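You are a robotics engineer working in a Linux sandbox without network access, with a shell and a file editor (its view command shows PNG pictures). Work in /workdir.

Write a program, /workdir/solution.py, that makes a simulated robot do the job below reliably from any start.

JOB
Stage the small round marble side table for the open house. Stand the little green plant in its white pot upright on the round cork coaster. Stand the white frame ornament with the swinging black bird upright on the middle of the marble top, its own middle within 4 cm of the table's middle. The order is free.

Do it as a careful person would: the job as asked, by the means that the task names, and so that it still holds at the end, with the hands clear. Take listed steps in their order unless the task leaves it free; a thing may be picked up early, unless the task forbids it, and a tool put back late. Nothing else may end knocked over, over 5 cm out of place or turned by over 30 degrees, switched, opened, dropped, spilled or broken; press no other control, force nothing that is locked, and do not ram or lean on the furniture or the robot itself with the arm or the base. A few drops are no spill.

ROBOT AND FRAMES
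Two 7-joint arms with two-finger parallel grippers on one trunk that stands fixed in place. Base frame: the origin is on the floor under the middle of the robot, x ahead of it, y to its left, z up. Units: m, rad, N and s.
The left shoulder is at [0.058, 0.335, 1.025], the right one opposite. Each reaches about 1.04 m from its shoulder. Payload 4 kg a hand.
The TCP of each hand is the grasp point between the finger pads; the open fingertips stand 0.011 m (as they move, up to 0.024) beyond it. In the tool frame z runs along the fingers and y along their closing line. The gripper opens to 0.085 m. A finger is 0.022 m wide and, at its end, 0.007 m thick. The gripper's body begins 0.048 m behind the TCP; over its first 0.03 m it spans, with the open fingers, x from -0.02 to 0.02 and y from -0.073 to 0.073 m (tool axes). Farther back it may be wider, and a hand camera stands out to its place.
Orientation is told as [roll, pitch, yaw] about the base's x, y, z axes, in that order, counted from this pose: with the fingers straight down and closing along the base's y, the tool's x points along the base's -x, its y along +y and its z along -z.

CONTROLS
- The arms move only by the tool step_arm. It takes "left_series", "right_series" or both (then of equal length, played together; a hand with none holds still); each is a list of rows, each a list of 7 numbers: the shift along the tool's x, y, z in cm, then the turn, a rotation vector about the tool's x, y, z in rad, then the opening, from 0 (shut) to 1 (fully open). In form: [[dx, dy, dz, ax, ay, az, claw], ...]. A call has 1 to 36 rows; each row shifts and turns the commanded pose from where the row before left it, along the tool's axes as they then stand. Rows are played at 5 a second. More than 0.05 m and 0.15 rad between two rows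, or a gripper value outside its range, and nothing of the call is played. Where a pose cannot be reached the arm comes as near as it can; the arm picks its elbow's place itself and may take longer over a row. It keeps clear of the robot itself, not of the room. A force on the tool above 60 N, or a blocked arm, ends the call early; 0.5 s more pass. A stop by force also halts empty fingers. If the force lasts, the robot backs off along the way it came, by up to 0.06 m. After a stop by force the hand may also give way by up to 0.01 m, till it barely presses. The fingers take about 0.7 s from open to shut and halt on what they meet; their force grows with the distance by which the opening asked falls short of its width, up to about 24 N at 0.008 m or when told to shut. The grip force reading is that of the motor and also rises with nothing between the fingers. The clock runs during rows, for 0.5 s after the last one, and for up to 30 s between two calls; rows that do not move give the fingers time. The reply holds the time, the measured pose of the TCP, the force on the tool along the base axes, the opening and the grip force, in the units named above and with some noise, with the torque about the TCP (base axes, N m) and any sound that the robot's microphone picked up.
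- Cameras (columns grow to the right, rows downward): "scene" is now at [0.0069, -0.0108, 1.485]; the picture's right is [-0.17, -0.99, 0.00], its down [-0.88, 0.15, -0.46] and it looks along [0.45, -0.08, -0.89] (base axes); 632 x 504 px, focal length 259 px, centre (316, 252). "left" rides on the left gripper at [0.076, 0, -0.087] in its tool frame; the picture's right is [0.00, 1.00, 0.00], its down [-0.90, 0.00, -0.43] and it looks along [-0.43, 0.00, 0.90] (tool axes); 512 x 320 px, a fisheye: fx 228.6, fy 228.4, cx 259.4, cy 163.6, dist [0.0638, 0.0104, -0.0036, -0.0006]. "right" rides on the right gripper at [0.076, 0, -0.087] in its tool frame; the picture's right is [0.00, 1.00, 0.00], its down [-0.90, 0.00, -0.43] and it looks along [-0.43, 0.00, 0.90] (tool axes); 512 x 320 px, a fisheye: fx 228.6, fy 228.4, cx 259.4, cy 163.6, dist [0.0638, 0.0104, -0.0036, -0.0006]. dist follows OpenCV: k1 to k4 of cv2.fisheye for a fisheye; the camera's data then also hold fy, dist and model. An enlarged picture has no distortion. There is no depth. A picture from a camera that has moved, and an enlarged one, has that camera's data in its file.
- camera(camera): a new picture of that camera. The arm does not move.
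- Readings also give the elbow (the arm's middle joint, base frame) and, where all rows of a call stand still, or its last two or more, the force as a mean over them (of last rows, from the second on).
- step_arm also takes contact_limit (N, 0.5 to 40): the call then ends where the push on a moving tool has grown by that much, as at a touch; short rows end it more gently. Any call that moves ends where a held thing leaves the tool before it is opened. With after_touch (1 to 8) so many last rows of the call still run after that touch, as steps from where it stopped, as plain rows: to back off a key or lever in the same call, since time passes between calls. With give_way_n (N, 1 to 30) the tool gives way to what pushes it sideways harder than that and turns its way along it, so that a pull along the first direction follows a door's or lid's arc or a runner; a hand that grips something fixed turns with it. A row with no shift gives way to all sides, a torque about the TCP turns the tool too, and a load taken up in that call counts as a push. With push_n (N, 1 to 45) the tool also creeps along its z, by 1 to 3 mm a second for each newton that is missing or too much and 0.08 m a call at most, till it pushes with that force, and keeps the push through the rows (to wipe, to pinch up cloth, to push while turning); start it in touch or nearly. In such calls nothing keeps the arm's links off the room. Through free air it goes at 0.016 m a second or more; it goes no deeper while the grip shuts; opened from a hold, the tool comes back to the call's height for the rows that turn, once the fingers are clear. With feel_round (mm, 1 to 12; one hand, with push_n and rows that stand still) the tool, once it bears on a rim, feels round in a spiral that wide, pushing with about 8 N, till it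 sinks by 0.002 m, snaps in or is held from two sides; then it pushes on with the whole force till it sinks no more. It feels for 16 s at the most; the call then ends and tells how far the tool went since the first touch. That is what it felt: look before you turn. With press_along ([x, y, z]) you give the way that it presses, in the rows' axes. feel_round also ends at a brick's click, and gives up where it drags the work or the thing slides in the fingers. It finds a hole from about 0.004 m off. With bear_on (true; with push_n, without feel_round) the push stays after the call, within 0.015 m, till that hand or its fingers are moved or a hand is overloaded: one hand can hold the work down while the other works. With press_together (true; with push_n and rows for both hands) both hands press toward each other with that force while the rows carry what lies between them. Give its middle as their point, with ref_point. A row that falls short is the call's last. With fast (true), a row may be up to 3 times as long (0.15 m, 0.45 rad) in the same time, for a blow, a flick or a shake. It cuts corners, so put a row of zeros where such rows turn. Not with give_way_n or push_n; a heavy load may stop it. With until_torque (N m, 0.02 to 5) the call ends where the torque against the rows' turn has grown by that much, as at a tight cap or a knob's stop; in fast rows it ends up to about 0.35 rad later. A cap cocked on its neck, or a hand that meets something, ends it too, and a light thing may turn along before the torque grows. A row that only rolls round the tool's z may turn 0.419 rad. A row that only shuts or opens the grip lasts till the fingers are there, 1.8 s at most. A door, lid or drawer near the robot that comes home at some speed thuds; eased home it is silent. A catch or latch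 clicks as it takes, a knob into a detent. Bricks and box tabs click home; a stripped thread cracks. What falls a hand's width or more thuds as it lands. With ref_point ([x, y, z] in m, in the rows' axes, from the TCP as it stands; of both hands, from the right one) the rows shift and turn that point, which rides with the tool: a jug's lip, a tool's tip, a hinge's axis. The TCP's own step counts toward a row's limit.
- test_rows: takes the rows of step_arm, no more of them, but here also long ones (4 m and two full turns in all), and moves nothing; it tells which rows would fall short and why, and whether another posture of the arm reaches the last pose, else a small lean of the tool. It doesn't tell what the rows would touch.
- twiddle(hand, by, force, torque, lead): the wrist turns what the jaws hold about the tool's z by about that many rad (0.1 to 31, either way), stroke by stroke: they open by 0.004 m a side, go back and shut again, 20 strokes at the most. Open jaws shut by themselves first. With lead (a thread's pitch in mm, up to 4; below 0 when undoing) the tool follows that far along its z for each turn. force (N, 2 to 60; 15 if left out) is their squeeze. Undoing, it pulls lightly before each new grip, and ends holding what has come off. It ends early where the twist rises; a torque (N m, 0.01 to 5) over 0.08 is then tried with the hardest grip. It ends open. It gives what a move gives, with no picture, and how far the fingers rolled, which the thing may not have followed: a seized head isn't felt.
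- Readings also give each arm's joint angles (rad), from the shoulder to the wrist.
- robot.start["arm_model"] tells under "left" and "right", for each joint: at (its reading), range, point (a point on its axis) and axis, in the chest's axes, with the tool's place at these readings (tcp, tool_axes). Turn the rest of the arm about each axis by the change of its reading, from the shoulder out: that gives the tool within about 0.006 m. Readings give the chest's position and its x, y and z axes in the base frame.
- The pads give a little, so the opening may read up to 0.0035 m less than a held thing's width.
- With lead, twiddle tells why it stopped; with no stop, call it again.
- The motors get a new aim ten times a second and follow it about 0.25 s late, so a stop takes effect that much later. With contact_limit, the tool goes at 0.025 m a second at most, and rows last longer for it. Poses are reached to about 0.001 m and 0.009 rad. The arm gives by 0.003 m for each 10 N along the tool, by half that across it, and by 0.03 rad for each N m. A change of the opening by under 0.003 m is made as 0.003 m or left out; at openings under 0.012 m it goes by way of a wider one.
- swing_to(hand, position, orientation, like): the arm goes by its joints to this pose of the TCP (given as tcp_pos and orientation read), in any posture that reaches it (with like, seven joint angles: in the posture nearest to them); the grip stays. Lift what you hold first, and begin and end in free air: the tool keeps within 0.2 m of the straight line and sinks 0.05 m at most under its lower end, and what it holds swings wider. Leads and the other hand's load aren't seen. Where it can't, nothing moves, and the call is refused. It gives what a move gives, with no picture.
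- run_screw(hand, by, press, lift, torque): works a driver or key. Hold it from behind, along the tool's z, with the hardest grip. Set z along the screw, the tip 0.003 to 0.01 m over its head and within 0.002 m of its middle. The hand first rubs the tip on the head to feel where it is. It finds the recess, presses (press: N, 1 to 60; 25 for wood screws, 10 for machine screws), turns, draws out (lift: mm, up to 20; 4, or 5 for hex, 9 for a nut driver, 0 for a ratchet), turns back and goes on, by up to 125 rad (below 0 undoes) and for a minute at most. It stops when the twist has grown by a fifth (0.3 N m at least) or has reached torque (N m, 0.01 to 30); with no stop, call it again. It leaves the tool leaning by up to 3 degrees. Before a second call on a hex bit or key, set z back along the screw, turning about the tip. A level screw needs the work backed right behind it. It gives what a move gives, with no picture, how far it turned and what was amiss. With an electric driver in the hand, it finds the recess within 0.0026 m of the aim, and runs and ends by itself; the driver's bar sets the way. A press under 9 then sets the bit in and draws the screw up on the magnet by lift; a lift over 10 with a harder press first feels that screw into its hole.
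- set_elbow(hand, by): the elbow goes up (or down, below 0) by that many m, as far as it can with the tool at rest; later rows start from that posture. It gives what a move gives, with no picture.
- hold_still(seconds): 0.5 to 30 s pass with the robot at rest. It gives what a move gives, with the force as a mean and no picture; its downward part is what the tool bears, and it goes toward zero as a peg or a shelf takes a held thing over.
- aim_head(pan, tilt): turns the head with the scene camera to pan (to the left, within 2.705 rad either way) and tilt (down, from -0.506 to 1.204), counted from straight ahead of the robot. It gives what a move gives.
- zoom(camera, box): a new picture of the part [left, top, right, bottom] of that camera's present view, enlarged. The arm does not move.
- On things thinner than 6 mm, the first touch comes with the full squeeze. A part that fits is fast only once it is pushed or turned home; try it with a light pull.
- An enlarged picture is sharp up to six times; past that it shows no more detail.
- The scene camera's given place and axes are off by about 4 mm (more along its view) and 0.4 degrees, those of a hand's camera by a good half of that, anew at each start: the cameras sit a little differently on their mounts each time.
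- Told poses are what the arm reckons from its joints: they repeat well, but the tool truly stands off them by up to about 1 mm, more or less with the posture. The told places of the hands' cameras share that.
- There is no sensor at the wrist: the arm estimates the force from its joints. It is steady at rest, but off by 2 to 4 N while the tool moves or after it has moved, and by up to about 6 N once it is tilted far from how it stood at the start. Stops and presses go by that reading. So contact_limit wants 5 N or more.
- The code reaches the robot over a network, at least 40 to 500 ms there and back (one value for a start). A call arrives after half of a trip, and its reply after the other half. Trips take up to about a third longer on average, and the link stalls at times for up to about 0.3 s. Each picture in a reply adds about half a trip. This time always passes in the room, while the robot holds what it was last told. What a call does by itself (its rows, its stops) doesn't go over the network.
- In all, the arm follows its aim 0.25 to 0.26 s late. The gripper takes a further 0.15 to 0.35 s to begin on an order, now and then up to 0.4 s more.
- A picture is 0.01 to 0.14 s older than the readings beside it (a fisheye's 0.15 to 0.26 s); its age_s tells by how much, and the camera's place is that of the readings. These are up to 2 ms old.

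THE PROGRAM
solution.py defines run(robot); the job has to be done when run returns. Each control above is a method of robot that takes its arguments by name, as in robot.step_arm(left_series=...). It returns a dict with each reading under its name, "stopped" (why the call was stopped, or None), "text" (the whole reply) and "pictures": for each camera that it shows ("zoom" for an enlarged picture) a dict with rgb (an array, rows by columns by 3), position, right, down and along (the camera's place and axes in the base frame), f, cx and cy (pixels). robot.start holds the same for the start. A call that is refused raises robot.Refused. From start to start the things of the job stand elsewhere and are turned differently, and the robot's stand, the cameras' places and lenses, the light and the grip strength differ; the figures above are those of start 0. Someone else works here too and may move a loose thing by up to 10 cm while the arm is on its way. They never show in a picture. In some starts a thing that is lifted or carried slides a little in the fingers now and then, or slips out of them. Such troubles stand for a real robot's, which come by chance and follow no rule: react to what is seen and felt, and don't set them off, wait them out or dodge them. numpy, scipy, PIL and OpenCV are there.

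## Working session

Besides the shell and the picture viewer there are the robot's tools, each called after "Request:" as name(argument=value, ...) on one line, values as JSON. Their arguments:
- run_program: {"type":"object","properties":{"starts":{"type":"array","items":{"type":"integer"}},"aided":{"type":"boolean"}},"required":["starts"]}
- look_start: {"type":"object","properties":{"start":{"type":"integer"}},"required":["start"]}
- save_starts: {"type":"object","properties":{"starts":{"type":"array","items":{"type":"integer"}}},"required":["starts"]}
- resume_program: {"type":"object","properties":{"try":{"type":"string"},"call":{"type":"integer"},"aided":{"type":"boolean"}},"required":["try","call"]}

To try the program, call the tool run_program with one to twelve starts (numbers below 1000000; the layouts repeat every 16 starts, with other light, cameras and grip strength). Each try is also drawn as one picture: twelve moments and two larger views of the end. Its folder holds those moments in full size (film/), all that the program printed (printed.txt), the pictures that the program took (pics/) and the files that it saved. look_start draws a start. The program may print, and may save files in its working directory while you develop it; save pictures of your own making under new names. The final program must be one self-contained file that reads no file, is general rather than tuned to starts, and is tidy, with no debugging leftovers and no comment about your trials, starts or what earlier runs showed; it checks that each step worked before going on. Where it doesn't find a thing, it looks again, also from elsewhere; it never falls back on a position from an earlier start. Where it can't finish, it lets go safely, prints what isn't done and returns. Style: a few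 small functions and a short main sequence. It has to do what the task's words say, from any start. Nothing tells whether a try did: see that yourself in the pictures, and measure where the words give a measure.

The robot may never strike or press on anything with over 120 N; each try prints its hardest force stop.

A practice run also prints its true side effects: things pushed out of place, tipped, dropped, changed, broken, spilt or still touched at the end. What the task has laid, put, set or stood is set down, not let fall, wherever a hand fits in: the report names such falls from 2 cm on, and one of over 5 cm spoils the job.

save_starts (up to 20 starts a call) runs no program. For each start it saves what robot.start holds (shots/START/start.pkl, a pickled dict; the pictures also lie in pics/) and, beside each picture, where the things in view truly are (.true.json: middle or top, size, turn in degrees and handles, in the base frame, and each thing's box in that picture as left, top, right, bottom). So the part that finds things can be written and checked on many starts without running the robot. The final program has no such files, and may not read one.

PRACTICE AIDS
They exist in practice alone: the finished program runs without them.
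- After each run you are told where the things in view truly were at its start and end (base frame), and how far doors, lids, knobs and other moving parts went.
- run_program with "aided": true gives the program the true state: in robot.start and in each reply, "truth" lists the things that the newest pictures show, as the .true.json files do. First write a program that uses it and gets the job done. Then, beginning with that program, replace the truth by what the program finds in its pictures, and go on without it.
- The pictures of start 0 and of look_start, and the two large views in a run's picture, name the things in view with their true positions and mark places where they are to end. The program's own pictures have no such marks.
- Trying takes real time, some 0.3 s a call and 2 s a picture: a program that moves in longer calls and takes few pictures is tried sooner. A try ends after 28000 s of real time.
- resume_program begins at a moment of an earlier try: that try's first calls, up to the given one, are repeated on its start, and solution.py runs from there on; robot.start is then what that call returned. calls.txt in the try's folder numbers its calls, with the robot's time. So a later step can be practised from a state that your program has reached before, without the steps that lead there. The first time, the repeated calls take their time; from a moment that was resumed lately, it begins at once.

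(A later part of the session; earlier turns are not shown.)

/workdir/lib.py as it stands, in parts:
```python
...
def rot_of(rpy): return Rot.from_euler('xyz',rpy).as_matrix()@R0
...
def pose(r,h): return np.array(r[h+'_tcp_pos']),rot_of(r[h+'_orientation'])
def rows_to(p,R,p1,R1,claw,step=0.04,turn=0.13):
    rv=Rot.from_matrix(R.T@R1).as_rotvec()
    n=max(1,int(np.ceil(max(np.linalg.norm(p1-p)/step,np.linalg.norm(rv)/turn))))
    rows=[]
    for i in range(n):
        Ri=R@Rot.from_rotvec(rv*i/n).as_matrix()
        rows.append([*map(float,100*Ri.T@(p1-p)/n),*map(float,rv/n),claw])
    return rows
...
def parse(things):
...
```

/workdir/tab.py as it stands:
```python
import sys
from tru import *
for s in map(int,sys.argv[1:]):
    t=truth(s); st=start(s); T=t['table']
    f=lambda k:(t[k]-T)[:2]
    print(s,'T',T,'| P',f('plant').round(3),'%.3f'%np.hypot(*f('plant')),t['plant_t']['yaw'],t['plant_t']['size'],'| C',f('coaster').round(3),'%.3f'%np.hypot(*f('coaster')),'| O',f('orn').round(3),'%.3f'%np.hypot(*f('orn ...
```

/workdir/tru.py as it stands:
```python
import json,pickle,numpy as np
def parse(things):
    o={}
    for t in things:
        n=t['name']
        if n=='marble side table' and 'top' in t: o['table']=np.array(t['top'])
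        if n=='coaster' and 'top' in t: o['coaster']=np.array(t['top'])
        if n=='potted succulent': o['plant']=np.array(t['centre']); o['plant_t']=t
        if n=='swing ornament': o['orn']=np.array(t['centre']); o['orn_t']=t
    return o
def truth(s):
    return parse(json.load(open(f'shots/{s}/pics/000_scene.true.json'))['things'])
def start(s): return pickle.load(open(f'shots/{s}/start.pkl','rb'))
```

Request:
run_program(starts=[2,3,5,6,7,11], aided=true)

```text
start 2: the program ran to its end; ended at 101 s after 61 calls; force stops 0; side effects: none; picture: runs/007_start2/film.png
truly, at the start (base frame, m): potted succulent middle [0.475, 0.116, 0.605], turned 36.0 degrees; coaster top [0.416, -0.049, 0.536], turned -76.0 degrees; swing ornament middle [0.618, -0.075, 0.659], turned -149.0 degrees; marble side table top [0.532, 0.045, 0.53], turned -45.0 degrees; bird swing middle [0.617, -0.074, 0.634], turned to -1.9 degrees (shut -70.0, open 70.0); coaster middle [0.416, -0.049, 0.533], turned -76.0 degrees; marble side table middle [0.532, 0.045, 0.265], turned -45.0 degrees
truly, at the end (base frame, m): potted succulent middle [0.457, 0.12, 0.605], turned 36.0 degrees; coaster top [0.416, -0.049, 0.536], turned -76.0 degrees; swing ornament middle [0.618, -0.075, 0.659], turned -149.0 degrees; marble side table top [0.532, 0.045, 0.53], turned -45.0 degrees; marble side table middle [0.532, 0.045, 0.265], turned -45.0 degrees; coaster middle [0.416, -0.049, 0.533], turned -76.0 degrees; bird swing middle [0.617, -0.074, 0.634], turned to -1.8 degrees (shut -70.0, open 70.0)
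truly, parts that move: bird swing turns from -70 (shut) to 70 (open) degrees: -1.9 at the start, -1.9 to -1.8 on the way, -1.8 at the end
.1 fz=  1.7 w=0.0857 F= 0.0 ahead=0.0316 side=-0.0020 z=0.000 tilt=0 yaw=35.0 
shut   t= 49.6 fz=  2.3 w=0.0853 F=36.4 ahead=0.0313 side=-0.0019 z=0.000 tilt=0 yaw=35.0 
up     t= 51.0 fz= -1.5 w=0.0843 F=33.1 ahead=0.0369 side=-0.0023 z=0.008 tilt=14 yaw=35.0 
carry  t= 52.6 fz= -0.3 w=0.0843 F=32.5 ahead=0.0382 side=-0.0020 z=0.009 tilt=15 yaw=35.0 
carry  t= 54.8 fz=  2.3 w=0.0843 F=32.3 ahead=0.0378 side=-0.0021 z=0.009 tilt=15 yaw=35.0 
carry  t= 56.3 fz=  1.5 w=0.0843 F=31.8 ahead=0.0377 side=-0.0013 z=0.009 tilt=15 yaw=35.0 
carry  t= 57.9 fz= -0.6 w=0.0840 F=31.4 ahead=0.0381 side=-0.0015 z=0.009 tilt=15 yaw=35.0 
down   t= 59.8 fz=  2.3 w=0.0833 F=36.7 ahead=0.0341 side=-0.0020 z=0.000 tilt=0 yaw=35.0 
back   t= 63.4 fz=  1.5 w=0.0853 F= 0.0 ahead=0.1156 side=-0.0024 z=0.000 tilt=0 yaw=35.0 
== pitch 15 z 0.605
in     t= 67.5 fz=  2.2 w=0.0857 F= 0.3 ahead=0.0329 side=-0.0019 z=0.000 tilt=0 yaw=37.0 
shut   t= 69.0 fz=  2.8 w=0.0853 F=35.0 ahead=0.0331 side=-0.0019 z=0.000 tilt=0 yaw=37.0 
up     t= 70.5 fz= -1.9 w=0.0840 F=31.6 ahead=0.0312 side=-0.0016 z=0.009 tilt=15 yaw=36.0 
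carry  t= 71.9 fz=  1.8 w=0.0840 F=31.2 ahead=0.0315 side=-0.0012 z=0.009 tilt=16 yaw=36.0 
carry  t= 74.0 fz=  0.4 w=0.0840 F=37.8 ahead=0.0317 side=-0.0019 z=0.009 tilt=15 yaw=36.0 
carry  t= 75.4 fz= -1.0 w=0.0840 F=38.4 ahead=0.0313 side=-0.0020 z=0.009 tilt=16 yaw=36.0 
carry  t= 77.0 fz= -0.6 w=0.0836 F=37.3 ahead=0.0313 side=-0.0018 z=0.009 tilt=16 yaw=36.0 
down   t= 78.5 fz= 24.1 w=0.0836 F=37.6 ahead=0.0314 side=-0.0019 z=0.009 tilt=15 yaw=36.0 
back   t= 82.1 fz=  2.1 w=0.0853 F= 0.0 ahead=0.0877 side=-0.0008 z=0.000 tilt=0 yaw=39.0 
== pitch 20 z 0.57
in     t= 86.1 fz=  1.9 w=0.0857 F= 0.2 ahead=0.0307 side=-0.0020 z=0.000 tilt=0 yaw=36.0 
shut   t= 87.5 fz=  1.8 w=0.0853 F=36.6 ahead=0.0304 side=-0.0018 z=0.000 tilt=0 yaw=36.0 
up     t= 89.0 fz= -2.1 w=0.0843 F=32.6 ahead=0.0379 side=-0.0018 z=0.009 tilt=14 yaw=36.0 
carry  t= 90.5 fz=  1.1 w=0.0843 F=32.2 ahead=0.0396 side=-0.0024 z=0.009 tilt=16 yaw=35.0 
carry  t= 92.2 fz=  1.1 w=0.0840 F=31.4 ahead=0.0397 side=-0.0019 z=0.009 tilt=15 yaw=36.0 
carry  t= 93.6 fz=  0.4 w=0.0840 F=31.6 ahead=0.0389 side=-0.0020 z=0.009 tilt=15 yaw=35.0 
carry  t= 95.1 fz=  1.8 w=0.0840 F=31.1 ahead=0.0401 side=-0.0018 z=0.009 tilt=16 yaw=35.0 
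down   t= 97.0 fz=  3.1 w=0.0833 F=36.1 ahead=0.0340 side=-0.0015 z=0.000 tilt=0 yaw=36.0 
back   t=100.6 fz=  1.9 w=0.0853 F= 0.1 ahead=0.1146 side=-0.0037 z=0.000 tilt=0 yaw=36.0

start 3: the program crashed; ended at 5 s after 4 calls; force stops 0; side effects: none; picture: runs/007_start3/film.png
truly, at the start (base frame, m): potted succulent middle [0.718, 0.231, 0.605], turned 155.0 degrees; coaster top [0.659, 0.061, 0.536], turned -45.0 degrees; swing ornament middle [0.878, 0.138, 0.659], turned 36.0 degrees; marble side table top [0.754, 0.172, 0.53], turned -45.0 degrees; bird swing middle [0.879, 0.137, 0.634], turned to -1.9 degrees (shut -70.0, open 70.0); coaster middle [0.659, 0.061, 0.533], turned -45.0 degrees; marble side table middle [0.754, 0.172, 0.265], turned -45.0 degrees
truly, at the end (base frame, m): potted succulent middle [0.718, 0.231, 0.605], turned 155.0 degrees; coaster top [0.659, 0.061, 0.536], turned -45.0 degrees; swing ornament middle [0.878, 0.138, 0.659], turned 36.0 degrees; marble side table top [0.754, 0.172, 0.53], turned -45.0 degrees; bird swing middle [0.879, 0.137, 0.634], turned to -1.9 degrees (shut -70.0, open 70.0); marble side table middle [0.754, 0.172, 0.265], turned -45.0 degrees; coaster middle [0.659, 0.061, 0.533], turned -45.0 degrees
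truly, parts that move: bird swing turns from -70 (shut) to 70 (open) degrees: -1.9 at the start, -1.9 to -1.9 on the way, -1.9 at the end
== pitch 20 z 0.595
Traceback (most recent call last):
  File "solution.py", line 56, in run
    go('left',G,R,1,step=.005); show('in')
    ~~^^^^^^^^^^^^^^^^^^^^^^^^
  File "solution.py", line 45, in go
    r=robot.step_arm(**{h+'_series':rows},**k)
Refused: the rows must be a list of 1 to 36 entries

start 5: the program crashed; ended at 5 s after 4 calls; force stops 0; side effects: none; picture: runs/007_start5/film.png
truly, at the start (base frame, m): potted succulent middle [0.665, 0.242, 0.605], turned 128.0 degrees; coaster top [0.567, 0.102, 0.536], turned 68.0 degrees; swing ornament middle [0.782, 0.143, 0.659], turned 41.0 degrees; marble side table top [0.654, 0.142, 0.53], turned -45.0 degrees; coaster middle [0.567, 0.102, 0.533], turned 68.0 degrees; bird swing middle [0.783, 0.142, 0.634], turned to -1.9 degrees (shut -70.0, open 70.0); marble side table middle [0.654, 0.142, 0.265], turned -45.0 degrees
truly, at the end (base frame, m): potted succulent middle [0.665, 0.242, 0.605], turned 128.0 degrees; coaster top [0.567, 0.102, 0.536], turned 68.0 degrees; swing ornament middle [0.782, 0.143, 0.659], turned 41.0 degrees; marble side table top [0.654, 0.142, 0.53], turned -45.0 degrees; bird swing middle [0.783, 0.142, 0.634], turned to -1.9 degrees (shut -70.0, open 70.0); coaster middle [0.567, 0.102, 0.533], turned 68.0 degrees; marble side table middle [0.654, 0.142, 0.265], turned -45.0 degrees
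truly, parts that move: bird swing turns from -70 (shut) to 70 (open) degrees: -1.9 at the start, -1.9 to -1.9 on the way, -1.9 at the end
== pitch 20 z 0.595
Traceback (most recent call last):
  File "solution.py", line 56, in run
    go('left',G,R,1,step=.005); show('in')
    ~~^^^^^^^^^^^^^^^^^^^^^^^^
  File "solution.py", line 45, in go
    r=robot.step_arm(**{h+'_series':rows},**k)
Refused: the rows must be a list of 1 to 36 entries

start 6: the program crashed; ended at 5 s after 4 calls; force stops 0; side effects: none; picture: runs/007_start6/film.png
truly, at the start (base frame, m): potted succulent middle [0.645, 0.265, 0.605], turned -144.0 degrees; coaster top [0.636, 0.031, 0.536], turned 121.0 degrees; swing ornament middle [0.802, 0.157, 0.659], turned 147.0 degrees; marble side table top [0.678, 0.166, 0.53], turned -45.0 degrees; coaster middle [0.636, 0.031, 0.533], turned 121.0 degrees; bird swing middle [0.802, 0.158, 0.634], turned to -1.9 degrees (shut -70.0, open 70.0)
truly, at the end (base frame, m): potted succulent middle [0.645, 0.265, 0.605], turned -144.0 degrees; coaster top [0.636, 0.031, 0.536], turned 121.0 degrees; swing ornament middle [0.802, 0.157, 0.659], turned 147.0 degrees; marble side table top [0.678, 0.166, 0.53], turned -45.0 degrees; coaster middle [0.636, 0.031, 0.533], turned 121.0 degrees; bird swing middle [0.802, 0.158, 0.634], turned to -1.9 degrees (shut -70.0, open 70.0); marble side table middle [0.678, 0.166, 0.265], turned -45.0 degrees
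truly, parts that move: bird swing turns from -70 (shut) to 70 (open) degrees: -1.9 at the start, -1.9 to -1.9 on the way, -1.9 at the end
== pitch 20 z 0.595
Traceback (most recent call last):
  File "solution.py", line 56, in run
    go('left',G,R,1,step=.005); show('in')
    ~~^^^^^^^^^^^^^^^^^^^^^^^^
  File "solution.py", line 45, in go
    r=robot.step_arm(**{h+'_series':rows},**k)
Refused: the rows must be a list of 1 to 36 entries

start 7: the program ran to its end; ended at 99 s after 61 calls; force stops 0; side effects: none; picture: runs/007_start7/film.png
truly, at the start (base frame, m): potted succulent middle [0.597, 0.111, 0.605], turned -16.0 degrees; coaster top [0.523, -0.072, 0.536], turned -17.0 degrees; swing ornament middle [0.728, -0.014, 0.659], turned -127.0 degrees; marble side table top [0.605, 0.043, 0.53], turned -45.0 degrees; coaster middle [0.523, -0.072, 0.533], turned -17.0 degrees; bird swing middle [0.727, -0.014, 0.634], turned to -1.9 degrees (shut -70.0, open 70.0)
truly, at the end (base frame, m): potted succulent middle [0.596, 0.013, 0.605], turned -57.0 degrees; coaster top [0.509, -0.087, 0.536], turned -15.0 degrees; swing ornament middle [0.728, -0.014, 0.659], turned -127.0 degrees; marble side table middle [0.605, 0.043, 0.265], turned -45.0 degrees; coaster middle [0.509, -0.087, 0.533], turned -15.0 degrees; bird swing middle [0.728, -0.014, 0.634], turned to -1.8 degrees (shut -70.0, open 70.0)
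truly, parts that move: bird swing turns from -70 (shut) to 70 (open) degrees: -1.9 at the start, -1.9 to -1.8 on the way, -1.8 at the end
.0 ahead=0.0339 side=0.0009 z=0.000 tilt=0 yaw=-50.0 
shut   t= 50.5 fz=  4.2 w=0.0806 F=33.5 ahead=0.0351 side=-0.0018 z=0.000 tilt=0 yaw=-50.0 
up     t= 52.5 fz= -1.8 w=0.0785 F=32.2 ahead=0.0414 side=-0.0018 z=0.007 tilt=13 yaw=-54.0 
carry  t= 54.0 fz=  1.4 w=0.0781 F=31.4 ahead=0.0419 side=-0.0014 z=0.007 tilt=13 yaw=-53.0 
carry  t= 55.4 fz= -1.0 w=0.0778 F=30.2 ahead=0.0426 side=-0.0012 z=0.008 tilt=14 yaw=-53.0 
carry  t= 56.9 fz=  0.0 w=0.0778 F=20.9 ahead=0.0424 side=-0.0020 z=0.008 tilt=13 yaw=-54.0 
carry  t= 59.5 fz= -0.2 w=0.0767 F=19.3 ahead=0.0439 side=-0.0016 z=0.007 tilt=12 yaw=-54.0 
down   t= 61.0 fz=  3.4 w=0.0760 F=18.6 ahead=0.0406 side=-0.0021 z=0.000 tilt=0 yaw=-55.0 
back   t= 65.3 fz=  1.4 w=0.0853 F= 0.1 ahead=0.1207 side=-0.0042 z=0.000 tilt=0 yaw=-55.0 
== pitch 15 z 0.605
in     t= 69.4 fz=  2.1 w=0.0853 F= 0.1 ahead=0.0298 side=-0.0008 z=0.000 tilt=0 yaw=-57.0 
shut   t= 71.2 fz=  2.4 w=0.0850 F=34.3 ahead=0.0300 side=-0.0016 z=0.000 tilt=0 yaw=-57.0 
up     t= 72.7 fz= -1.8 w=0.0835 F=34.1 ahead=0.0282 side=-0.0016 z=0.009 tilt=17 yaw=-57.0 
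carry  t= 74.1 fz=  0.2 w=0.0832 F=33.9 ahead=0.0288 side=-0.0017 z=0.009 tilt=16 yaw=-57.0 
carry  t= 75.6 fz=  0.5 w=0.0832 F=33.2 ahead=0.0294 side=-0.0019 z=0.008 tilt=15 yaw=-57.0 
carry  t= 77.0 fz= -1.6 w=0.0832 F=33.4 ahead=0.0293 side=-0.0018 z=0.009 tilt=16 yaw=-57.0 
carry  t= 78.5 fz= -0.1 w=0.0832 F=33.8 ahead=0.0283 side=-0.0021 z=0.009 tilt=16 yaw=-57.0 
down   t= 79.9 fz= 19.8 w=0.0832 F=33.4 ahead=0.0287 side=-0.0017 z=0.008 tilt=15 yaw=-57.0 
back   t= 82.7 fz=  1.7 w=0.0853 F= 0.1 ahead=0.0871 side=0.0002 z=0.000 tilt=0 yaw=-58.0 
== pitch 20 z 0.57
in     t= 86.9 fz=  1.6 w=0.0853 F= 0.0 ahead=0.0280 side=-0.0012 z=0.000 tilt=0 yaw=-59.0 
shut   t= 88.3 fz=  1.6 w=0.0850 F=33.2 ahead=0.0281 side=-0.0012 z=0.000 tilt=0 yaw=-59.0 
up     t= 89.8 fz= -2.3 w=0.0832 F=33.6 ahead=0.0366 side=-0.0013 z=0.008 tilt=14 yaw=-57.0 
carry  t= 91.2 fz= -0.6 w=0.0828 F=33.6 ahead=0.0374 side=-0.0016 z=0.009 tilt=16 yaw=-57.0 
carry  t= 92.7 fz=  0.1 w=0.0828 F=33.5 ahead=0.0371 side=-0.0016 z=0.008 tilt=15 yaw=-57.0 
carry  t= 94.1 fz=  1.1 w=0.0828 F=33.6 ahead=0.0376 side=-0.0013 z=0.008 tilt=15 yaw=-57.0 
carry  t= 95.6 fz=  0.0 w=0.0828 F=32.8 ahead=0.0377 side=-0.0017 z=0.008 tilt=15 yaw=-57.0 
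down   t= 97.0 fz=  2.4 w=0.0821 F=30.3 ahead=0.0327 side=-0.0016 z=0.000 tilt=0 yaw=-57.0 
back   t= 99.3 fz=  0.2 w=0.0853 F= 0.1 ahead=0.1120 side=-0.0012 z=0.000 tilt=0 yaw=-57.0

start 11: the program ran to its end; ended at 114 s after 61 calls; force stops 0; side effects: coaster was pushed out of place; picture: runs/007_start11/film.png
truly, at the start (base frame, m): potted succulent middle [0.562, 0.202, 0.605], turned 73.0 degrees; coaster top [0.479, 0.045, 0.536], turned -45.0 degrees; swing ornament middle [0.653, 0.02, 0.659], turned -138.0 degrees; marble side table top [0.613, 0.105, 0.53], turned -45.0 degrees; bird swing middle [0.652, 0.02, 0.634], turned to -1.9 degrees (shut -70.0, open 70.0); coaster middle [0.479, 0.045, 0.533], turned -45.0 degrees; marble side table middle [0.613, 0.105, 0.265], turned -45.0 degrees
truly, at the end (base frame, m): potted succulent middle [0.535, 0.068, 0.605], turned 36.0 degrees; coaster top [0.434, 0.016, 0.536], turned -61.0 degrees; swing ornament middle [0.653, 0.02, 0.659], turned -138.0 degrees; coaster middle [0.434, 0.016, 0.533], turned -61.0 degrees; marble side table middle [0.613, 0.105, 0.265], turned -45.0 degrees; bird swing middle [0.653, 0.02, 0.634], turned to -1.8 degrees (shut -70.0, open 70.0)
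truly, parts that move: bird swing turns from -70 (shut) to 70 (open) degrees: -1.9 at the start, -1.9 to -1.8 on the way, -1.8 at the end
.3 fz=  2.9 w=0.0857 F= 0.2 ahead=0.0320 side=-0.0016 z=0.000 tilt=0 yaw=34.0 
shut   t= 57.0 fz=  3.8 w=0.0851 F=40.3 ahead=0.0323 side=-0.0021 z=0.000 tilt=0 yaw=34.0 
up     t= 58.6 fz=  0.5 w=0.0843 F=36.5 ahead=0.0380 side=-0.0014 z=0.009 tilt=16 yaw=34.0 
carry  t= 60.3 fz=  0.9 w=0.0843 F=35.7 ahead=0.0388 side=-0.0012 z=0.010 tilt=18 yaw=35.0 
carry  t= 63.0 fz= -0.1 w=0.0840 F=35.1 ahead=0.0384 side=-0.0014 z=0.010 tilt=17 yaw=35.0 
carry  t= 64.6 fz=  0.9 w=0.0840 F=34.0 ahead=0.0385 side=-0.0009 z=0.009 tilt=16 yaw=35.0 
carry  t= 66.3 fz=  0.9 w=0.0840 F=42.1 ahead=0.0386 side=-0.0018 z=0.009 tilt=16 yaw=34.0 
down   t= 67.9 fz=  1.8 w=0.0832 F=38.7 ahead=0.0356 side=-0.0018 z=0.000 tilt=0 yaw=35.0 
back   t= 70.4 fz=  3.0 w=0.0851 F= 0.1 ahead=0.1145 side=-0.0012 z=0.000 tilt=0 yaw=35.0 
== pitch 15 z 0.605
in     t= 76.0 fz=  5.2 w=0.0851 F= 0.1 ahead=0.0331 side=-0.0019 z=0.000 tilt=0 yaw=37.0 
shut   t= 77.9 fz=  5.5 w=0.0851 F=39.9 ahead=0.0326 side=-0.0017 z=0.000 tilt=0 yaw=37.0 
up     t= 79.8 fz= -1.8 w=0.0840 F=35.6 ahead=0.0306 side=-0.0020 z=0.010 tilt=17 yaw=36.0 
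carry  t= 81.5 fz=  1.0 w=0.0840 F=35.4 ahead=0.0312 side=-0.0015 z=0.010 tilt=17 yaw=37.0 
carry  t= 83.4 fz= -0.4 w=0.0840 F=34.7 ahead=0.0317 side=-0.0014 z=0.010 tilt=17 yaw=37.0 
carry  t= 85.0 fz=  1.2 w=0.0840 F=34.7 ahead=0.0313 side=-0.0009 z=0.010 tilt=17 yaw=37.0 
carry  t= 87.5 fz=  0.5 w=0.0840 F=33.6 ahead=0.0315 side=-0.0019 z=0.009 tilt=17 yaw=36.0 
down   t= 89.1 fz= 20.0 w=0.0840 F=42.8 ahead=0.0325 side=-0.0021 z=0.009 tilt=15 yaw=36.0 
back   t= 93.2 fz=  2.0 w=0.0851 F= 0.0 ahead=0.0929 side=-0.0022 z=0.000 tilt=0 yaw=38.0 
== pitch 20 z 0.57
in     t= 97.8 fz=  2.3 w=0.0851 F= 0.3 ahead=0.0312 side=-0.0012 z=0.000 tilt=0 yaw=37.0 
shut   t= 99.6 fz=  2.8 w=0.0851 F=42.6 ahead=0.0313 side=-0.0008 z=0.000 tilt=0 yaw=36.0 
up     t=101.4 fz= -0.2 w=0.0843 F=43.1 ahead=0.0393 side=-0.0017 z=0.009 tilt=16 yaw=36.0 
carry  t=103.1 fz=  2.6 w=0.0843 F=42.9 ahead=0.0390 side=-0.0015 z=0.009 tilt=15 yaw=36.0 
carry  t=105.5 fz=  1.7 w=0.0840 F=42.8 ahead=0.0400 side=-0.0016 z=0.009 tilt=16 yaw=36.0 
carry  t=107.2 fz=  3.3 w=0.0840 F=42.7 ahead=0.0400 side=-0.0011 z=0.009 tilt=15 yaw=36.0 
carry  t=108.9 fz= -2.1 w=0.0840 F=42.6 ahead=0.0394 side=-0.0014 z=0.009 tilt=15 yaw=36.0 
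down   t=110.6 fz=  4.7 w=0.0832 F=42.8 ahead=0.0340 side=-0.0010 z=0.000 tilt=0 yaw=36.0 
back   t=114.0 fz=  3.1 w=0.0851 F= 0.0 ahead=0.1134 side=-0.0027 z=0.000 tilt=0 yaw=36.0
```

```bash
cd /workdir; for s in 2 7 11; do head -20 runs/007_start$s/printed.txt; done; cat runs/007_start5/calls.txt
```

```text
== pitch 20 z 0.595
in     t=  9.6 fz=  4.3 w=0.0857 F= 0.1 ahead=0.0328 side=-0.0023 z=0.000 tilt=0 yaw=37.0 
shut   t= 11.0 fz=  2.6 w=0.0853 F=39.0 ahead=0.0329 side=-0.0021 z=0.000 tilt=0 yaw=37.0 
up     t= 12.5 fz= -2.4 w=0.0840 F=39.1 ahead=0.0343 side=-0.0019 z=0.009 tilt=16 yaw=36.0 
carry  t= 14.0 fz=  0.5 w=0.0840 F=39.1 ahead=0.0347 side=-0.0025 z=0.010 tilt=18 yaw=36.0 
carry  t= 15.4 fz=  0.5 w=0.0840 F=38.9 ahead=0.0350 side=-0.0026 z=0.009 tilt=16 yaw=36.0 
carry  t= 16.9 fz=  0.9 w=0.0840 F=38.8 ahead=0.0348 side=-0.0013 z=0.009 tilt=16 yaw=37.0 
carry  t= 18.5 fz= -0.7 w=0.0836 F=39.1 ahead=0.0352 side=-0.0026 z=0.009 tilt=16 yaw=36.0 
down   t= 19.9 fz= 22.4 w=0.0836 F=39.1 ahead=0.0348 side=-0.0014 z=0.008 tilt=14 yaw=36.0 
back   t= 23.7 fz=  2.3 w=0.0853 F= 0.0 ahead=0.0900 side=-0.0010 z=0.000 tilt=0 yaw=37.0 
== pitch 10 z 0.595
in     t= 30.6 fz=  3.2 w=0.0853 F= 0.1 ahead=0.0310 side=-0.0025 z=0.000 tilt=0 yaw=37.0 
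shut   t= 32.1 fz=  2.8 w=0.0853 F=36.0 ahead=0.0311 side=-0.0024 z=0.000 tilt=0 yaw=37.0 
up     t= 33.5 fz= -1.7 w=0.0847 F=34.5 ahead=0.0314 side=-0.0016 z=0.005 tilt=7 yaw=37.0 
carry  t= 35.1 fz= -0.1 w=0.0847 F=34.8 ahead=0.0313 side=-0.0026 z=0.005 tilt=8 yaw=37.0 
carry  t= 36.5 fz=  1.4 w=0.0847 F=33.5 ahead=0.0316 side=-0.0023 z=0.005 tilt=7 yaw=37.0 
carry  t= 38.0 fz=  1.6 w=0.0843 F=32.9 ahead=0.0317 side=-0.0019 z=0.005 tilt=7 yaw=37.0 
carry  t= 39.4 fz= -0.4 w=0.0843 F=32.9 ahead=0.0322 side=-0.0014 z=0.005 tilt=8 yaw=37.0 
down   t= 40.9 fz= 16.8 w=0.0840 F=31.2 ahead=0.0329 side=-0.0015 z=0.000 tilt=0 yaw=36.0 
back   t= 43.9 fz=  3.1 w=0.0853 F= 0.0 ahead=0.1139 side=-0.0018 z=0.000 tilt=0 yaw=36.0 
== pitch 20 z 0.595
in     t=  9.5 fz=  1.6 w=0.0853 F= 0.9 ahead=0.0478 side=-0.0124 z=0.000 tilt=0 yaw=-27.0 
shut   t= 11.3 fz=  1.2 w=0.0745 F=18.6 ahead=0.0551 side=-0.0130 z=0.000 tilt=0 yaw=-21.0 
up     t= 12.9 fz= -3.3 w=0.0742 F=19.0 ahead=0.0566 side=-0.0137 z=0.006 tilt=9 yaw=-21.0 
carry  t= 14.4 fz= -0.4 w=0.0742 F=18.0 ahead=0.0569 side=-0.0134 z=0.006 tilt=9 yaw=-21.0 
carry  t= 16.0 fz=  1.7 w=0.0742 F=18.5 ahead=0.0562 side=-0.0143 z=0.006 tilt=9 yaw=-21.0 
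carry  t= 17.5 fz=  0.8 w=0.0742 F=18.6 ahead=0.0564 side=-0.0135 z=0.005 tilt=8 yaw=-21.0 
carry  t= 19.1 fz= -0.5 w=0.0742 F=18.5 ahead=0.0558 side=-0.0138 z=0.006 tilt=9 yaw=-21.0 
down   t= 20.6 fz=  2.7 w=0.0742 F=19.0 ahead=0.0556 side=-0.0131 z=0.000 tilt=0 yaw=-21.0 
back   t= 23.1 fz=  1.8 w=0.0853 F= 0.0 ahead=0.1351 side=-0.0130 z=0.000 tilt=0 yaw=-21.0 
== pitch 10 z 0.595
in     t= 31.3 fz=  1.4 w=0.0853 F= 0.0 ahead=0.0514 side=-0.0099 z=0.000 tilt=0 yaw=-37.0 
shut   t= 32.8 fz=  3.1 w=0.0727 F= 1.5 ahead=0.0560 side=-0.0155 z=0.000 tilt=0 yaw=-37.0 
up     t= 34.2 fz=  0.4 w=0.0724 F= 0.2 ahead=0.0561 side=-0.0165 z=0.000 tilt=0 yaw=-37.0 
carry  t= 35.7 fz=  0.7 w=0.0724 F= 0.8 ahead=0.0685 side=-0.0042 z=0.000 tilt=0 yaw=-23.0 
carry  t= 37.1 fz=  1.5 w=0.0724 F= 0.7 ahead=0.0712 side=-0.0358 z=0.000 tilt=0 yaw=-42.0 
carry  t= 38.6 fz=  1.8 w=0.0724 F= 0.0 ahead=0.0633 side=0.0043 z=0.000 tilt=0 yaw=-43.0 
carry  t= 40.0 fz=  1.2 w=0.0724 F= 0.1 ahead=0.0701 side=-0.0356 z=0.000 tilt=0 yaw=-43.0 
down   t= 41.5 fz=  2.8 w=0.0724 F= 0.1 ahead=0.0705 side=-0.0357 z=0.000 tilt=0 yaw=-43.0 
back   t= 43.9 fz=  1.6 w=0.0853 F= 0.0 ahead=0.1504 side=-0.0361 z=0.000 tilt=0 yaw=-43.0 
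== pitch 20 z 0.595
in     t= 11.9 fz=  3.9 w=0.0851 F= 0.0 ahead=0.0508 side=-0.0098 z=0.000 tilt=0 yaw=71.0 
shut   t= 13.9 fz=  3.8 w=0.0728 F= 2.3 ahead=0.0598 side=-0.0124 z=0.000 tilt=0 yaw=76.0 
up     t= 15.6 fz=  3.2 w=0.0725 F= 1.0 ahead=0.0600 side=-0.0127 z=0.001 tilt=1 yaw=76.0 
carry  t= 17.3 fz=  2.5 w=0.0728 F= 1.4 ahead=0.0613 side=-0.0104 z=0.001 tilt=1 yaw=77.0 
carry  t= 19.8 fz=  2.5 w=0.0725 F= 0.1 ahead=0.0675 side=-0.0358 z=0.000 tilt=0 yaw=54.0 
carry  t= 21.4 fz=  2.6 w=0.0725 F= 0.4 ahead=0.0666 side=-0.0076 z=0.000 tilt=0 yaw=65.0 
carry  t= 23.1 fz=  2.3 w=0.0725 F= 0.3 ahead=0.0692 side=-0.0423 z=0.000 tilt=0 yaw=48.0 
down   t= 24.7 fz=  2.1 w=0.0725 F= 0.0 ahead=0.0697 side=-0.0425 z=0.000 tilt=0 yaw=48.0 
back   t= 27.8 fz=  4.5 w=0.0851 F= 0.0 ahead=0.1494 side=-0.0435 z=0.000 tilt=0 yaw=48.0 
== pitch 10 z 0.595
in     t= 34.1 fz=  3.2 w=0.0851 F= 0.0 ahead=0.0327 side=-0.0011 z=0.000 tilt=0 yaw=40.0 
shut   t= 35.8 fz=  6.8 w=0.0840 F=42.8 ahead=0.0337 side=-0.0009 z=0.000 tilt=0 yaw=40.0 
up     t= 37.5 fz= -1.1 w=0.0820 F=38.7 ahead=0.0360 side=-0.0016 z=0.009 tilt=12 yaw=38.0 
carry  t= 39.9 fz=  0.1 w=0.0820 F=38.4 ahead=0.0357 side=-0.0019 z=0.011 tilt=12 yaw=38.0 
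carry  t= 41.6 fz= -2.6 w=0.0820 F=38.8 ahead=0.0357 side=-0.0007 z=0.010 tilt=12 yaw=38.0 
carry  t= 43.3 fz=  0.8 w=0.0820 F=38.3 ahead=0.0358 side=-0.0010 z=0.011 tilt=12 yaw=38.0 
carry  t= 44.9 fz= -2.0 w=0.0820 F=38.7 ahead=0.0360 side=-0.0008 z=0.010 tilt=12 yaw=38.0 
down   t= 46.6 fz=  2.2 w=0.0812 F=35.9 ahead=0.0369 side=-0.0010 z=0.000 tilt=1 yaw=38.0 
back   t= 49.5 fz=  3.1 w=0.0851 F= 0.0 ahead=0.1174 side=-0.0016 z=0.000 tilt=0 yaw=37.0 
1 3.1 s step_arm
2 3.9 s step_arm
3 4.8 s step_arm
```

View /workdir/runs/007_start5/film.png

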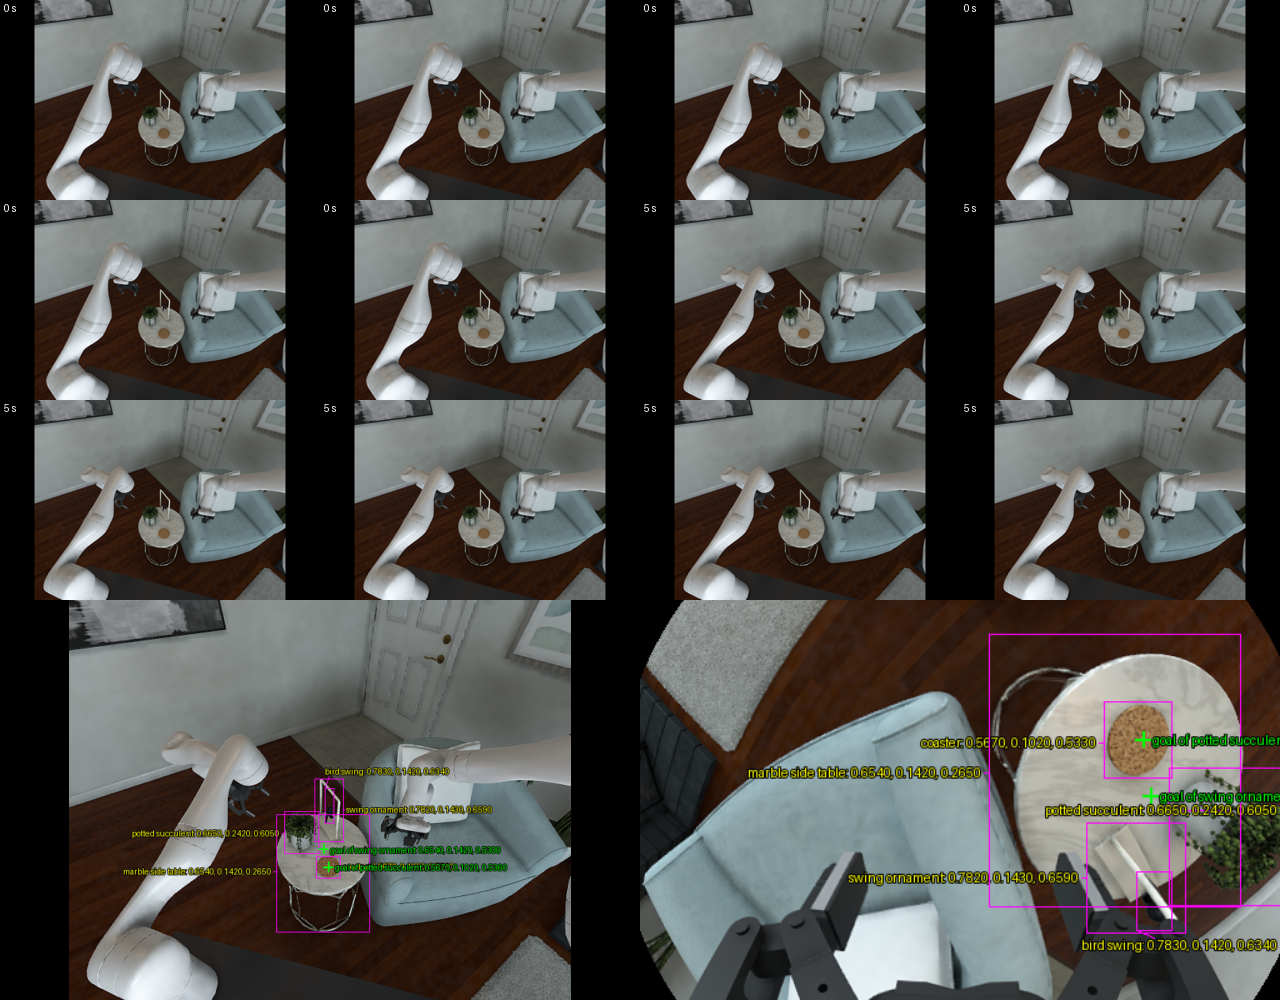

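```bash
cd /workdir; cat lib.py > solution.py; cat >> solution.py <<'E'
def run(robot):
    r=robot.start
    def T(): return parse(r['truth']['things'] if isinstance(r.get('truth'),dict) else r.get('truth',[]))
    def go(h,p1,R1,claw,step=.04,**k):
        nonlocal r
        p,R=pose(r,h); rows=rows_to(p,R,np.array(p1),R1,claw,step)
        r=robot.step_arm(**{h+'_series':rows},**k)
    tb=T()['table']*[1,1,0]; R=rot_of([0,0,0])
    for d in [(-.2,-.3),(-.1,-.25),(-.1,-.3),(-.1,-.35),(-.1,-.42),(0,-.25),(0,-.3),(0,-.35),(0,-.45),(.1,-.22),(.1,-.27),(.18,-.2)]:
        C=tb+[*d,0]
        go('right',C+[0,0,.80],R,0)
        go('right',C+[0,0,.52],R,0,step=.008,contact_limit=6)
        print(d,round(r['right_tcp_pos'][2]-.024,3),bool(r['stopped']))
        go('right',C+[0,0,.80],R,0)
    go('right',[.35,-.5,1.0],R,0)
    robot.zoom(camera='scene',box=[220,60,560,330])
    robot.camera(camera='right')
    print(robot.aim_head(pan=-.2,tilt=1.0)['pictures'].keys())
E
```

```text
(no output)
```

Request:
run_program(starts=[2], aided=true)

```text
start 2: the program ran to its end; ended at 151 s after 40 calls; force stops 0; side effects: none; picture: runs/008_start2/film.png
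truly, at the start (base frame, m): potted succulent middle [0.475, 0.116, 0.605], turned 36.0 degrees; coaster top [0.416, -0.049, 0.536], turned -76.0 degrees; swing ornament middle [0.618, -0.075, 0.659], turned -149.0 degrees; marble side table top [0.532, 0.045, 0.53], turned -45.0 degrees; bird swing middle [0.617, -0.074, 0.634], turned to -1.9 degrees (shut -70.0, open 70.0); coaster middle [0.416, -0.049, 0.533], turned -76.0 degrees; marble side table middle [0.532, 0.045, 0.265], turned -45.0 degrees
truly, at the end (base frame, m): potted succulent middle [0.475, 0.116, 0.605], turned 36.0 degrees; coaster top [0.416, -0.049, 0.536], turned -76.0 degrees; swing ornament middle [0.618, -0.075, 0.659], turned -149.0 degrees; marble side table top [0.532, 0.045, 0.53], turned -45.0 degrees; bird swing middle [0.617, -0.074, 0.634], turned to -1.9 degrees (shut -70.0, open 70.0)
truly, parts that move: bird swing turns from -70 (shut) to 70 (open) degrees: -1.9 at the start, -1.9 to -1.9 on the way, -1.9 at the end; armchair seat turns from 0 (shut) to 360 (open) degrees: -0.1 at the start, -0.1 to -0.1 on the way, -0.1 at the end
(-0.2, -0.3) 0.495 False
(-0.1, -0.25) 0.517 True
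(-0.1, -0.3) 0.585 True
(-0.1, -0.35) 0.592 True
(-0.1, -0.42) 0.519 True
(0, -0.25) 0.611 True
(0, -0.3) 0.624 True
(0, -0.35) 0.605 True
(0, -0.45) 0.495 False
(0.1, -0.22) 0.653 True
(0.1, -0.27) 0.657 True
(0.18, -0.2) 0.682 True
dict_keys([])
```

Request:
save_starts(starts=[16,17,18,19,20,21,22,23,24,25,26,27,28,29,30,31,35,51,67,83])

```text
shots/16: start.pkl, pics/000_scene.true.json, pics/000_right.true.json, pics/000_left.true.json
shots/17: start.pkl, pics/000_scene.true.json, pics/000_right.true.json, pics/000_left.true.json
shots/18: start.pkl, pics/000_scene.true.json, pics/000_right.true.json, pics/000_left.true.json
shots/19: start.pkl, pics/000_scene.true.json, pics/000_right.true.json, pics/000_left.true.json
shots/20: start.pkl, pics/000_scene.true.json, pics/000_right.true.json, pics/000_left.true.json
shots/21: start.pkl, pics/000_scene.true.json, pics/000_right.true.json, pics/000_left.true.json
shots/22: start.pkl, pics/000_scene.true.json, pics/000_right.true.json, pics/000_left.true.json
shots/23: start.pkl, pics/000_scene.true.json, pics/000_right.true.json, pics/000_left.true.json
shots/24: start.pkl, pics/000_scene.true.json, pics/000_right.true.json, pics/000_left.true.json
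shots/25: start.pkl, pics/000_scene.true.json, pics/000_right.true.json, pics/000_left.true.json
shots/26: start.pkl, pics/000_scene.true.json, pics/000_right.true.json, pics/000_left.true.json
shots/27: start.pkl, pics/000_scene.true.json, pics/000_right.true.json, pics/000_left.true.json
shots/28: start.pkl, pics/000_scene.true.json, pics/000_right.true.json, pics/000_left.true.json
shots/29: start.pkl, pics/000_scene.true.json, pics/000_right.true.json, pics/000_left.true.json
shots/30: start.pkl, pics/000_scene.true.json, pics/000_right.true.json, pics/000_left.true.json
shots/31: start.pkl, pics/000_scene.true.json, pics/000_right.true.json, pics/000_left.true.json
shots/35: start.pkl, pics/000_scene.true.json, pics/000_right.true.json, pics/000_left.true.json
shots/51: start.pkl, pics/000_scene.true.json, pics/000_right.true.json, pics/000_left.true.json
shots/67: start.pkl, pics/000_scene.true.json, pics/000_right.true.json, pics/000_left.true.json
shots/83: start.pkl, pics/000_scene.true.json, pics/000_right.true.json, pics/000_left.true.json
```

```bash
cd /workdir; python3 tab.py 16 17 18 19 35 51 67 83 20 | cut -c1-200; python3 -c "
from tru import *
for s in list(range(32))+[35,51,67,83]:
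    st=start(s); p=st['pictures']; print(s,st['left_tcp_pos'],st['right_tcp_pos'],st['head pan, tilt'],p['scene']['position'],p['scene']['f'],p['scene']['rgb'].shape,p['left']['f'],p['left'].get('model'),p['left']['rgb'].shape,st['chest position'])
"; ls runs/008_start2/pics
```

```text
16 T [ 0.569 -0.006  0.53 ] | P [-0.083  0.12 ] 0.146 -45.0 [0.136, 0.134, 0.15] | C [-0.042 -0.048] 0.064 | O [0.068 0.071] 0.098 46.0 [0.17, 0.064, 0.257] PC 0.173
17 T [0.564 0.013 0.53 ] | P [-0.083  0.12 ] 0.146 -45.0 [0.136, 0.134, 0.15] | C [-0.134 -0.061] 0.147 | O [ 0.065 -0.105] 0.123 -69.0 [0.17, 0.064, 0.257] PC 0.188
18 T [0.532 0.045 0.53 ] | P [-0.057  0.071] 0.091 36.0 [0.136, 0.134, 0.15] | C [-0.116 -0.094] 0.149 | O [ 0.086 -0.12 ] 0.148 -149.0 [0.17, 0.064, 0.257] PC 0.175
19 T [0.754 0.172 0.53 ] | P [-0.036  0.059] 0.069 155.0 [0.136, 0.134, 0.15] | C [-0.095 -0.111] 0.146 | O [ 0.124 -0.035] 0.129 36.0 [0.17, 0.064, 0.257] PC 0.180
35 T [0.754 0.172 0.53 ] | P [-0.036  0.059] 0.069 155.0 [0.136, 0.134, 0.15] | C [-0.095 -0.111] 0.146 | O [ 0.124 -0.034] 0.129 36.0 [0.17, 0.064, 0.257] PC 0.180
51 T [0.754 0.172 0.53 ] | P [-0.036  0.059] 0.069 155.0 [0.136, 0.134, 0.15] | C [-0.095 -0.111] 0.146 | O [ 0.124 -0.034] 0.129 36.0 [0.17, 0.064, 0.257] PC 0.180
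67 T [0.754 0.172 0.53 ] | P [-0.036  0.059] 0.069 155.0 [0.136, 0.134, 0.15] | C [-0.095 -0.111] 0.146 | O [ 0.124 -0.034] 0.129 36.0 [0.17, 0.064, 0.257] PC 0.180
83 T [0.754 0.172 0.53 ] | P [-0.036  0.059] 0.069 155.0 [0.136, 0.134, 0.15] | C [-0.095 -0.111] 0.146 | O [ 0.124 -0.035] 0.129 36.0 [0.17, 0.064, 0.257] PC 0.180
20 T [ 0.681 -0.033  0.53 ] | P [0.056 0.083] 0.100 48.0 [0.136, 0.134, 0.15] | C [-0.045 -0.042] 0.062 | O [ 0.124 -0.048] 0.133 -143.0 [0.17, 0.064, 0.257] PC 0.161
0 [0.3961, 0.2341, 0.8851] [0.6017, -0.1767, 0.8626] [-0.171, 1.098] [ 0.0069 -0.0108  1.485 ] 259.4 (504, 632, 3) 228.6 fisheye (320, 512, 3) [0.0, -0.0, 1.0249]
1 [0.5929, 0.2036, 0.8709] [0.5753, -0.2895, 0.8937] [-0.136, 0.934] [ 0.0177 -0.0101  1.4963] 257.7 (504, 632, 3) 228.6 fisheye (320, 512, 3) [-0.0, 0.0001, 1.0248]
2 [0.5746, 0.2498, 0.8824] [0.4876, -0.2398, 0.7943] [0.302, 0.976] [0.0125 0.0214 1.4932] 318.6 (504, 632, 3) 228.6 fisheye (320, 512, 3) [0.0002, -0.0002, 1.0248]
3 [0.6375, 0.3997, 0.8081] [0.5298, -0.1218, 0.8799] [0.386, 0.73] [0.0225 0.0318 1.5127] 295.8 (504, 632, 3) 228.6 fisheye (320, 512, 3) [0.0001, -0.0, 1.0246]
4 [0.4902, 0.2342, 0.7977] [0.584, -0.2282, 0.8801] [0.058, 0.799] [0.0253 0.0047 1.5068] 315.7 (504, 632, 3) 228.6 fisheye (320, 512, 3) [-0.0001, -0.0, 1.0246]
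5 [0.6192, 0.3705, 0.9007] [0.5753, -0.1429, 0.7989] [0.223, 0.796] [0.0237 0.018  1.507 ] 315.4 (504, 632, 3) 228.6 fisheye (320, 512, 3) [0.0001, 0.0001, 1.0249]
6 [0.5373, 0.4178, 0.8253] [0.5339, -0.1024, 0.8398] [-0.103, 0.745] [ 0.0276 -0.0087  1.5113] 248.6 (504, 632, 3) 228.6 fisheye (320, 512, 3) [0.0, 0.0, 1.0247]
7 [0.5531, 0.2914, 0.9007] [0.4991, -0.2155, 0.8445] [0.068, 1.005] [0.0139 0.0047 1.4911] 294.7 (504, 632, 3) 228.6 fisheye (320, 512, 3) [0.0001, -0.0001, 1.0248]
8 [0.5533, 0.2718, 0.9007] [0.478, -0.2605, 0.7932] [-0.197, 0.965] [ 0.015  -0.0142  1.494 ] 302.2 (504, 632, 3) 228.6 fisheye (320, 512, 3) [-0.0, 0.0, 1.0248]
9 [0.5977, 0.4084, 0.8995] [0.5699, -0.1687, 0.8994] [0.452, 1.119] [1.0000e-04 2.7300e-02 1.4836e+00] 303.1 (504, 632, 3) 228.6 fisheye (320, 512, 3) [-0.0001, -0.0, 1.0248]
10 [0.6034, 0.1716, 0.8367] [0.4459, -0.3103, 0.898] [0.033, 0.881] [0.0213 0.0026 1.5004] 268.8 (504, 632, 3) 228.6 fisheye (320, 512, 3) [0.0, -0.0, 1.0249]
11 [0.638, 0.3821, 0.7978] [0.5313, -0.1153, 0.8945] [0.368, 1.045] [0.0069 0.0244 1.4884] 294.2 (504, 632, 3) 228.6 fisheye (320, 512, 3) [0.0, -0.0001, 1.0249]
12 [0.5647, 0.1644, 0.9002] [0.5941, -0.2003, 0.8582] [0.377, 1.159] [-8.0000e-04  2.1800e-02  1.4812e+00] 240.3 (504, 632, 3) 228.6 fisheye (320, 512, 3) [-0.0001, 0.0001, 1.0247]
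13 [0.5757, 0.2484, 0.8998] [0.4897, -0.2363, 0.8197] [-0.035, 0.768] [ 0.0269 -0.0029  1.5093] 270.1 (504, 632, 3) 228.6 fisheye (320, 512, 3) [0.0001, -0.0, 1.0249]
14 [0.5954, 0.2018, 0.89] [0.4766, -0.262, 0.815] [0.22, 1.185] [0.     0.0126 1.4796] 244.7 (504, 632, 3) 228.6 fisheye (320, 512, 3) [-0.0001, -0.0, 1.0247]
15 [0.5929, 0.2045, 0.8598] [0.541, -0.2489, 0.8547] [-0.267, 1.019] [ 0.0106 -0.0183  1.4902] 304.5 (504, 632, 3) 228.6 fisheye (320, 512, 3) [-0.0001, 0.0001, 1.0249]
16 [0.5585, 0.3415, 0.8999] [0.5729, -0.1515, 0.8875] [-0.103, 0.897] [ 0.0201 -0.0078  1.4991] 251.4 (504, 632, 3) 228.6 fisheye (320, 512, 3) [0.0, -0.0, 1.0248]
17 [0.5863, 0.2217, 0.9006] [0.5547, -0.2519, 0.8537] [0.227, 1.014] [0.0116 0.0156 1.4905] 314.9 (504, 632, 3) 228.6 fisheye (320, 512, 3) [-0.0, -0.0, 1.0249]
18 [0.5878, 0.2174, 0.8913] [0.5853, -0.2239, 0.8617] [-0.241, 1.044] [ 0.0096 -0.0162  1.4885] 240.1 (504, 632, 3) 228.6 fisheye (320, 512, 3) [0.0, -0.0001, 1.0248]
19 [0.5908, 0.3931, 0.9007] [0.5981, -0.1863, 0.8834] [0.44, 0.899] [0.0131 0.0324 1.4989] 315.7 (504, 632, 3) 228.6 fisheye (320, 512, 3) [0.0001, 0.0, 1.0247]
20 [0.5691, 0.2652, 0.9009] [0.5583, -0.2253, 0.9001] [-0.223, 1.073] [ 0.0079 -0.0145  1.4866] 256.9 (504, 632, 3) 228.6 fisheye (320, 512, 3) [0.0001, -0.0002, 1.0247]
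21 [0.6362, 0.3962, 0.8221] [0.5324, -0.1084, 0.8105] [0.466, 0.883] [0.0129 0.0347 1.5001] 265.9 (504, 632, 3) 228.6 fisheye (320, 512, 3) [-0.0002, -0.0001, 1.0248]
22 [0.5715, 0.4898, 0.9008] [0.5307, -0.1186, 0.8867] [0.454, 0.88] [0.014  0.0342 1.4998] 254.4 (504, 632, 3) 228.6 fisheye (320, 512, 3) [0.0002, 0.0001, 1.0248]
23 [0.5898, 0.3042, 0.9004] [0.6191, -0.2087, 0.8273] [0.19, 0.834] [0.0223 0.0151 1.5041] 298.5 (504, 632, 3) 228.6 fisheye (320, 512, 3) [0.0001, -0.0001, 1.0248]
24 [0.5769, 0.2741, 0.8908] [0.5563, -0.1855, 0.8067] [-0.169, 0.956] [ 0.016  -0.0124  1.4947] 305.2 (504, 632, 3) 228.6 fisheye (320, 512, 3) [-0.0, -0.0, 1.0248]
25 [0.6031, 0.3688, 0.8995] [0.5994, -0.184, 0.8431] [0.269, 0.934] [0.0157 0.0198 1.4964] 257.2 (504, 632, 3) 228.6 fisheye (320, 512, 3) [-0.0001, -0.0, 1.0247]
26 [0.6185, 0.1053, 0.8538] [0.5132, -0.313, 0.8477] [-0.251, 1.059] [ 0.0084 -0.0165  1.4875] 243.9 (504, 632, 3) 228.6 fisheye (320, 512, 3) [-0.0001, 0.0, 1.0247]
27 [0.5665, 0.3265, 0.9004] [0.6031, -0.1715, 0.8492] [0.368, 1.026] [0.0081 0.0247 1.4897] 246.7 (504, 632, 3) 228.6 fisheye (320, 512, 3) [-0.0, -0.0001, 1.0248]
28 [0.5675, 0.2655, 0.901] [0.4874, -0.2409, 0.854] [-0.314, 0.955] [ 0.0136 -0.0226  1.4947] 313.3 (504, 632, 3) 228.6 fisheye (320, 512, 3) [0.0, -0.0, 1.0249]
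29 [0.638, 0.2953, 0.8679] [0.6034, -0.3104, 0.8866] [0.11, 0.745] [0.0275 0.0093 1.5113] 274.7 (504, 632, 3) 228.6 fisheye (320, 512, 3) [-0.0001, 0.0002, 1.0249]
30 [0.5763, 0.2476, 0.9006] [0.4953, -0.2244, 0.8171] [0.176, 1.016] [0.0124 0.0122 1.4902] 282.6 (504, 632, 3) 228.6 fisheye (320, 512, 3) [-0.0, -0.0002, 1.0247]
31 [0.5688, 0.2474, 0.9008] [0.4975, -0.2186, 0.85] [-0.347, 0.909] [ 0.0152 -0.0258  1.4981] 274.4 (504, 632, 3) 228.6 fisheye (320, 512, 3) [0.0001, 0.0002, 1.025]
35 [0.6112, 0.4389, 0.8892] [0.5703, -0.1481, 0.8431] [0.323, 0.876] [0.0175 0.0247 1.5006] 247.2 (504, 632, 3) 228.6 fisheye (320, 512, 3) [0.0, -0.0001, 1.0247]
51 [0.5834, 0.4751, 0.8638] [0.6043, -0.1669, 0.8347] [0.433, 1.021] [0.0066 0.029  1.49  ] 279.2 (504, 632, 3) 228.6 fisheye (320, 512, 3) [0.0002, -0.0001, 1.0248]
67 [0.5359, 0.4321, 0.8483] [0.5314, -0.1141, 0.8894] [0.26, 0.878] [0.0189 0.0199 1.5005] 258.9 (504, 632, 3) 228.6 fisheye (320, 512, 3) [0.0001, -0.0, 1.0249]
83 [0.6101, 0.37, 0.8797] [0.4558, -0.0601, 0.8928] [0.124, 0.857] [0.022  0.0097 1.5021] 319.4 (504, 632, 3) 228.6 fisheye (320, 512, 3) [0.0, -0.0001, 1.0248]
000_left.json
000_left.png
000_right.json
000_right.png
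000_scene.json
000_scene.png
050_zoom.json
050_zoom.png
051_right.json
051_right.png
```

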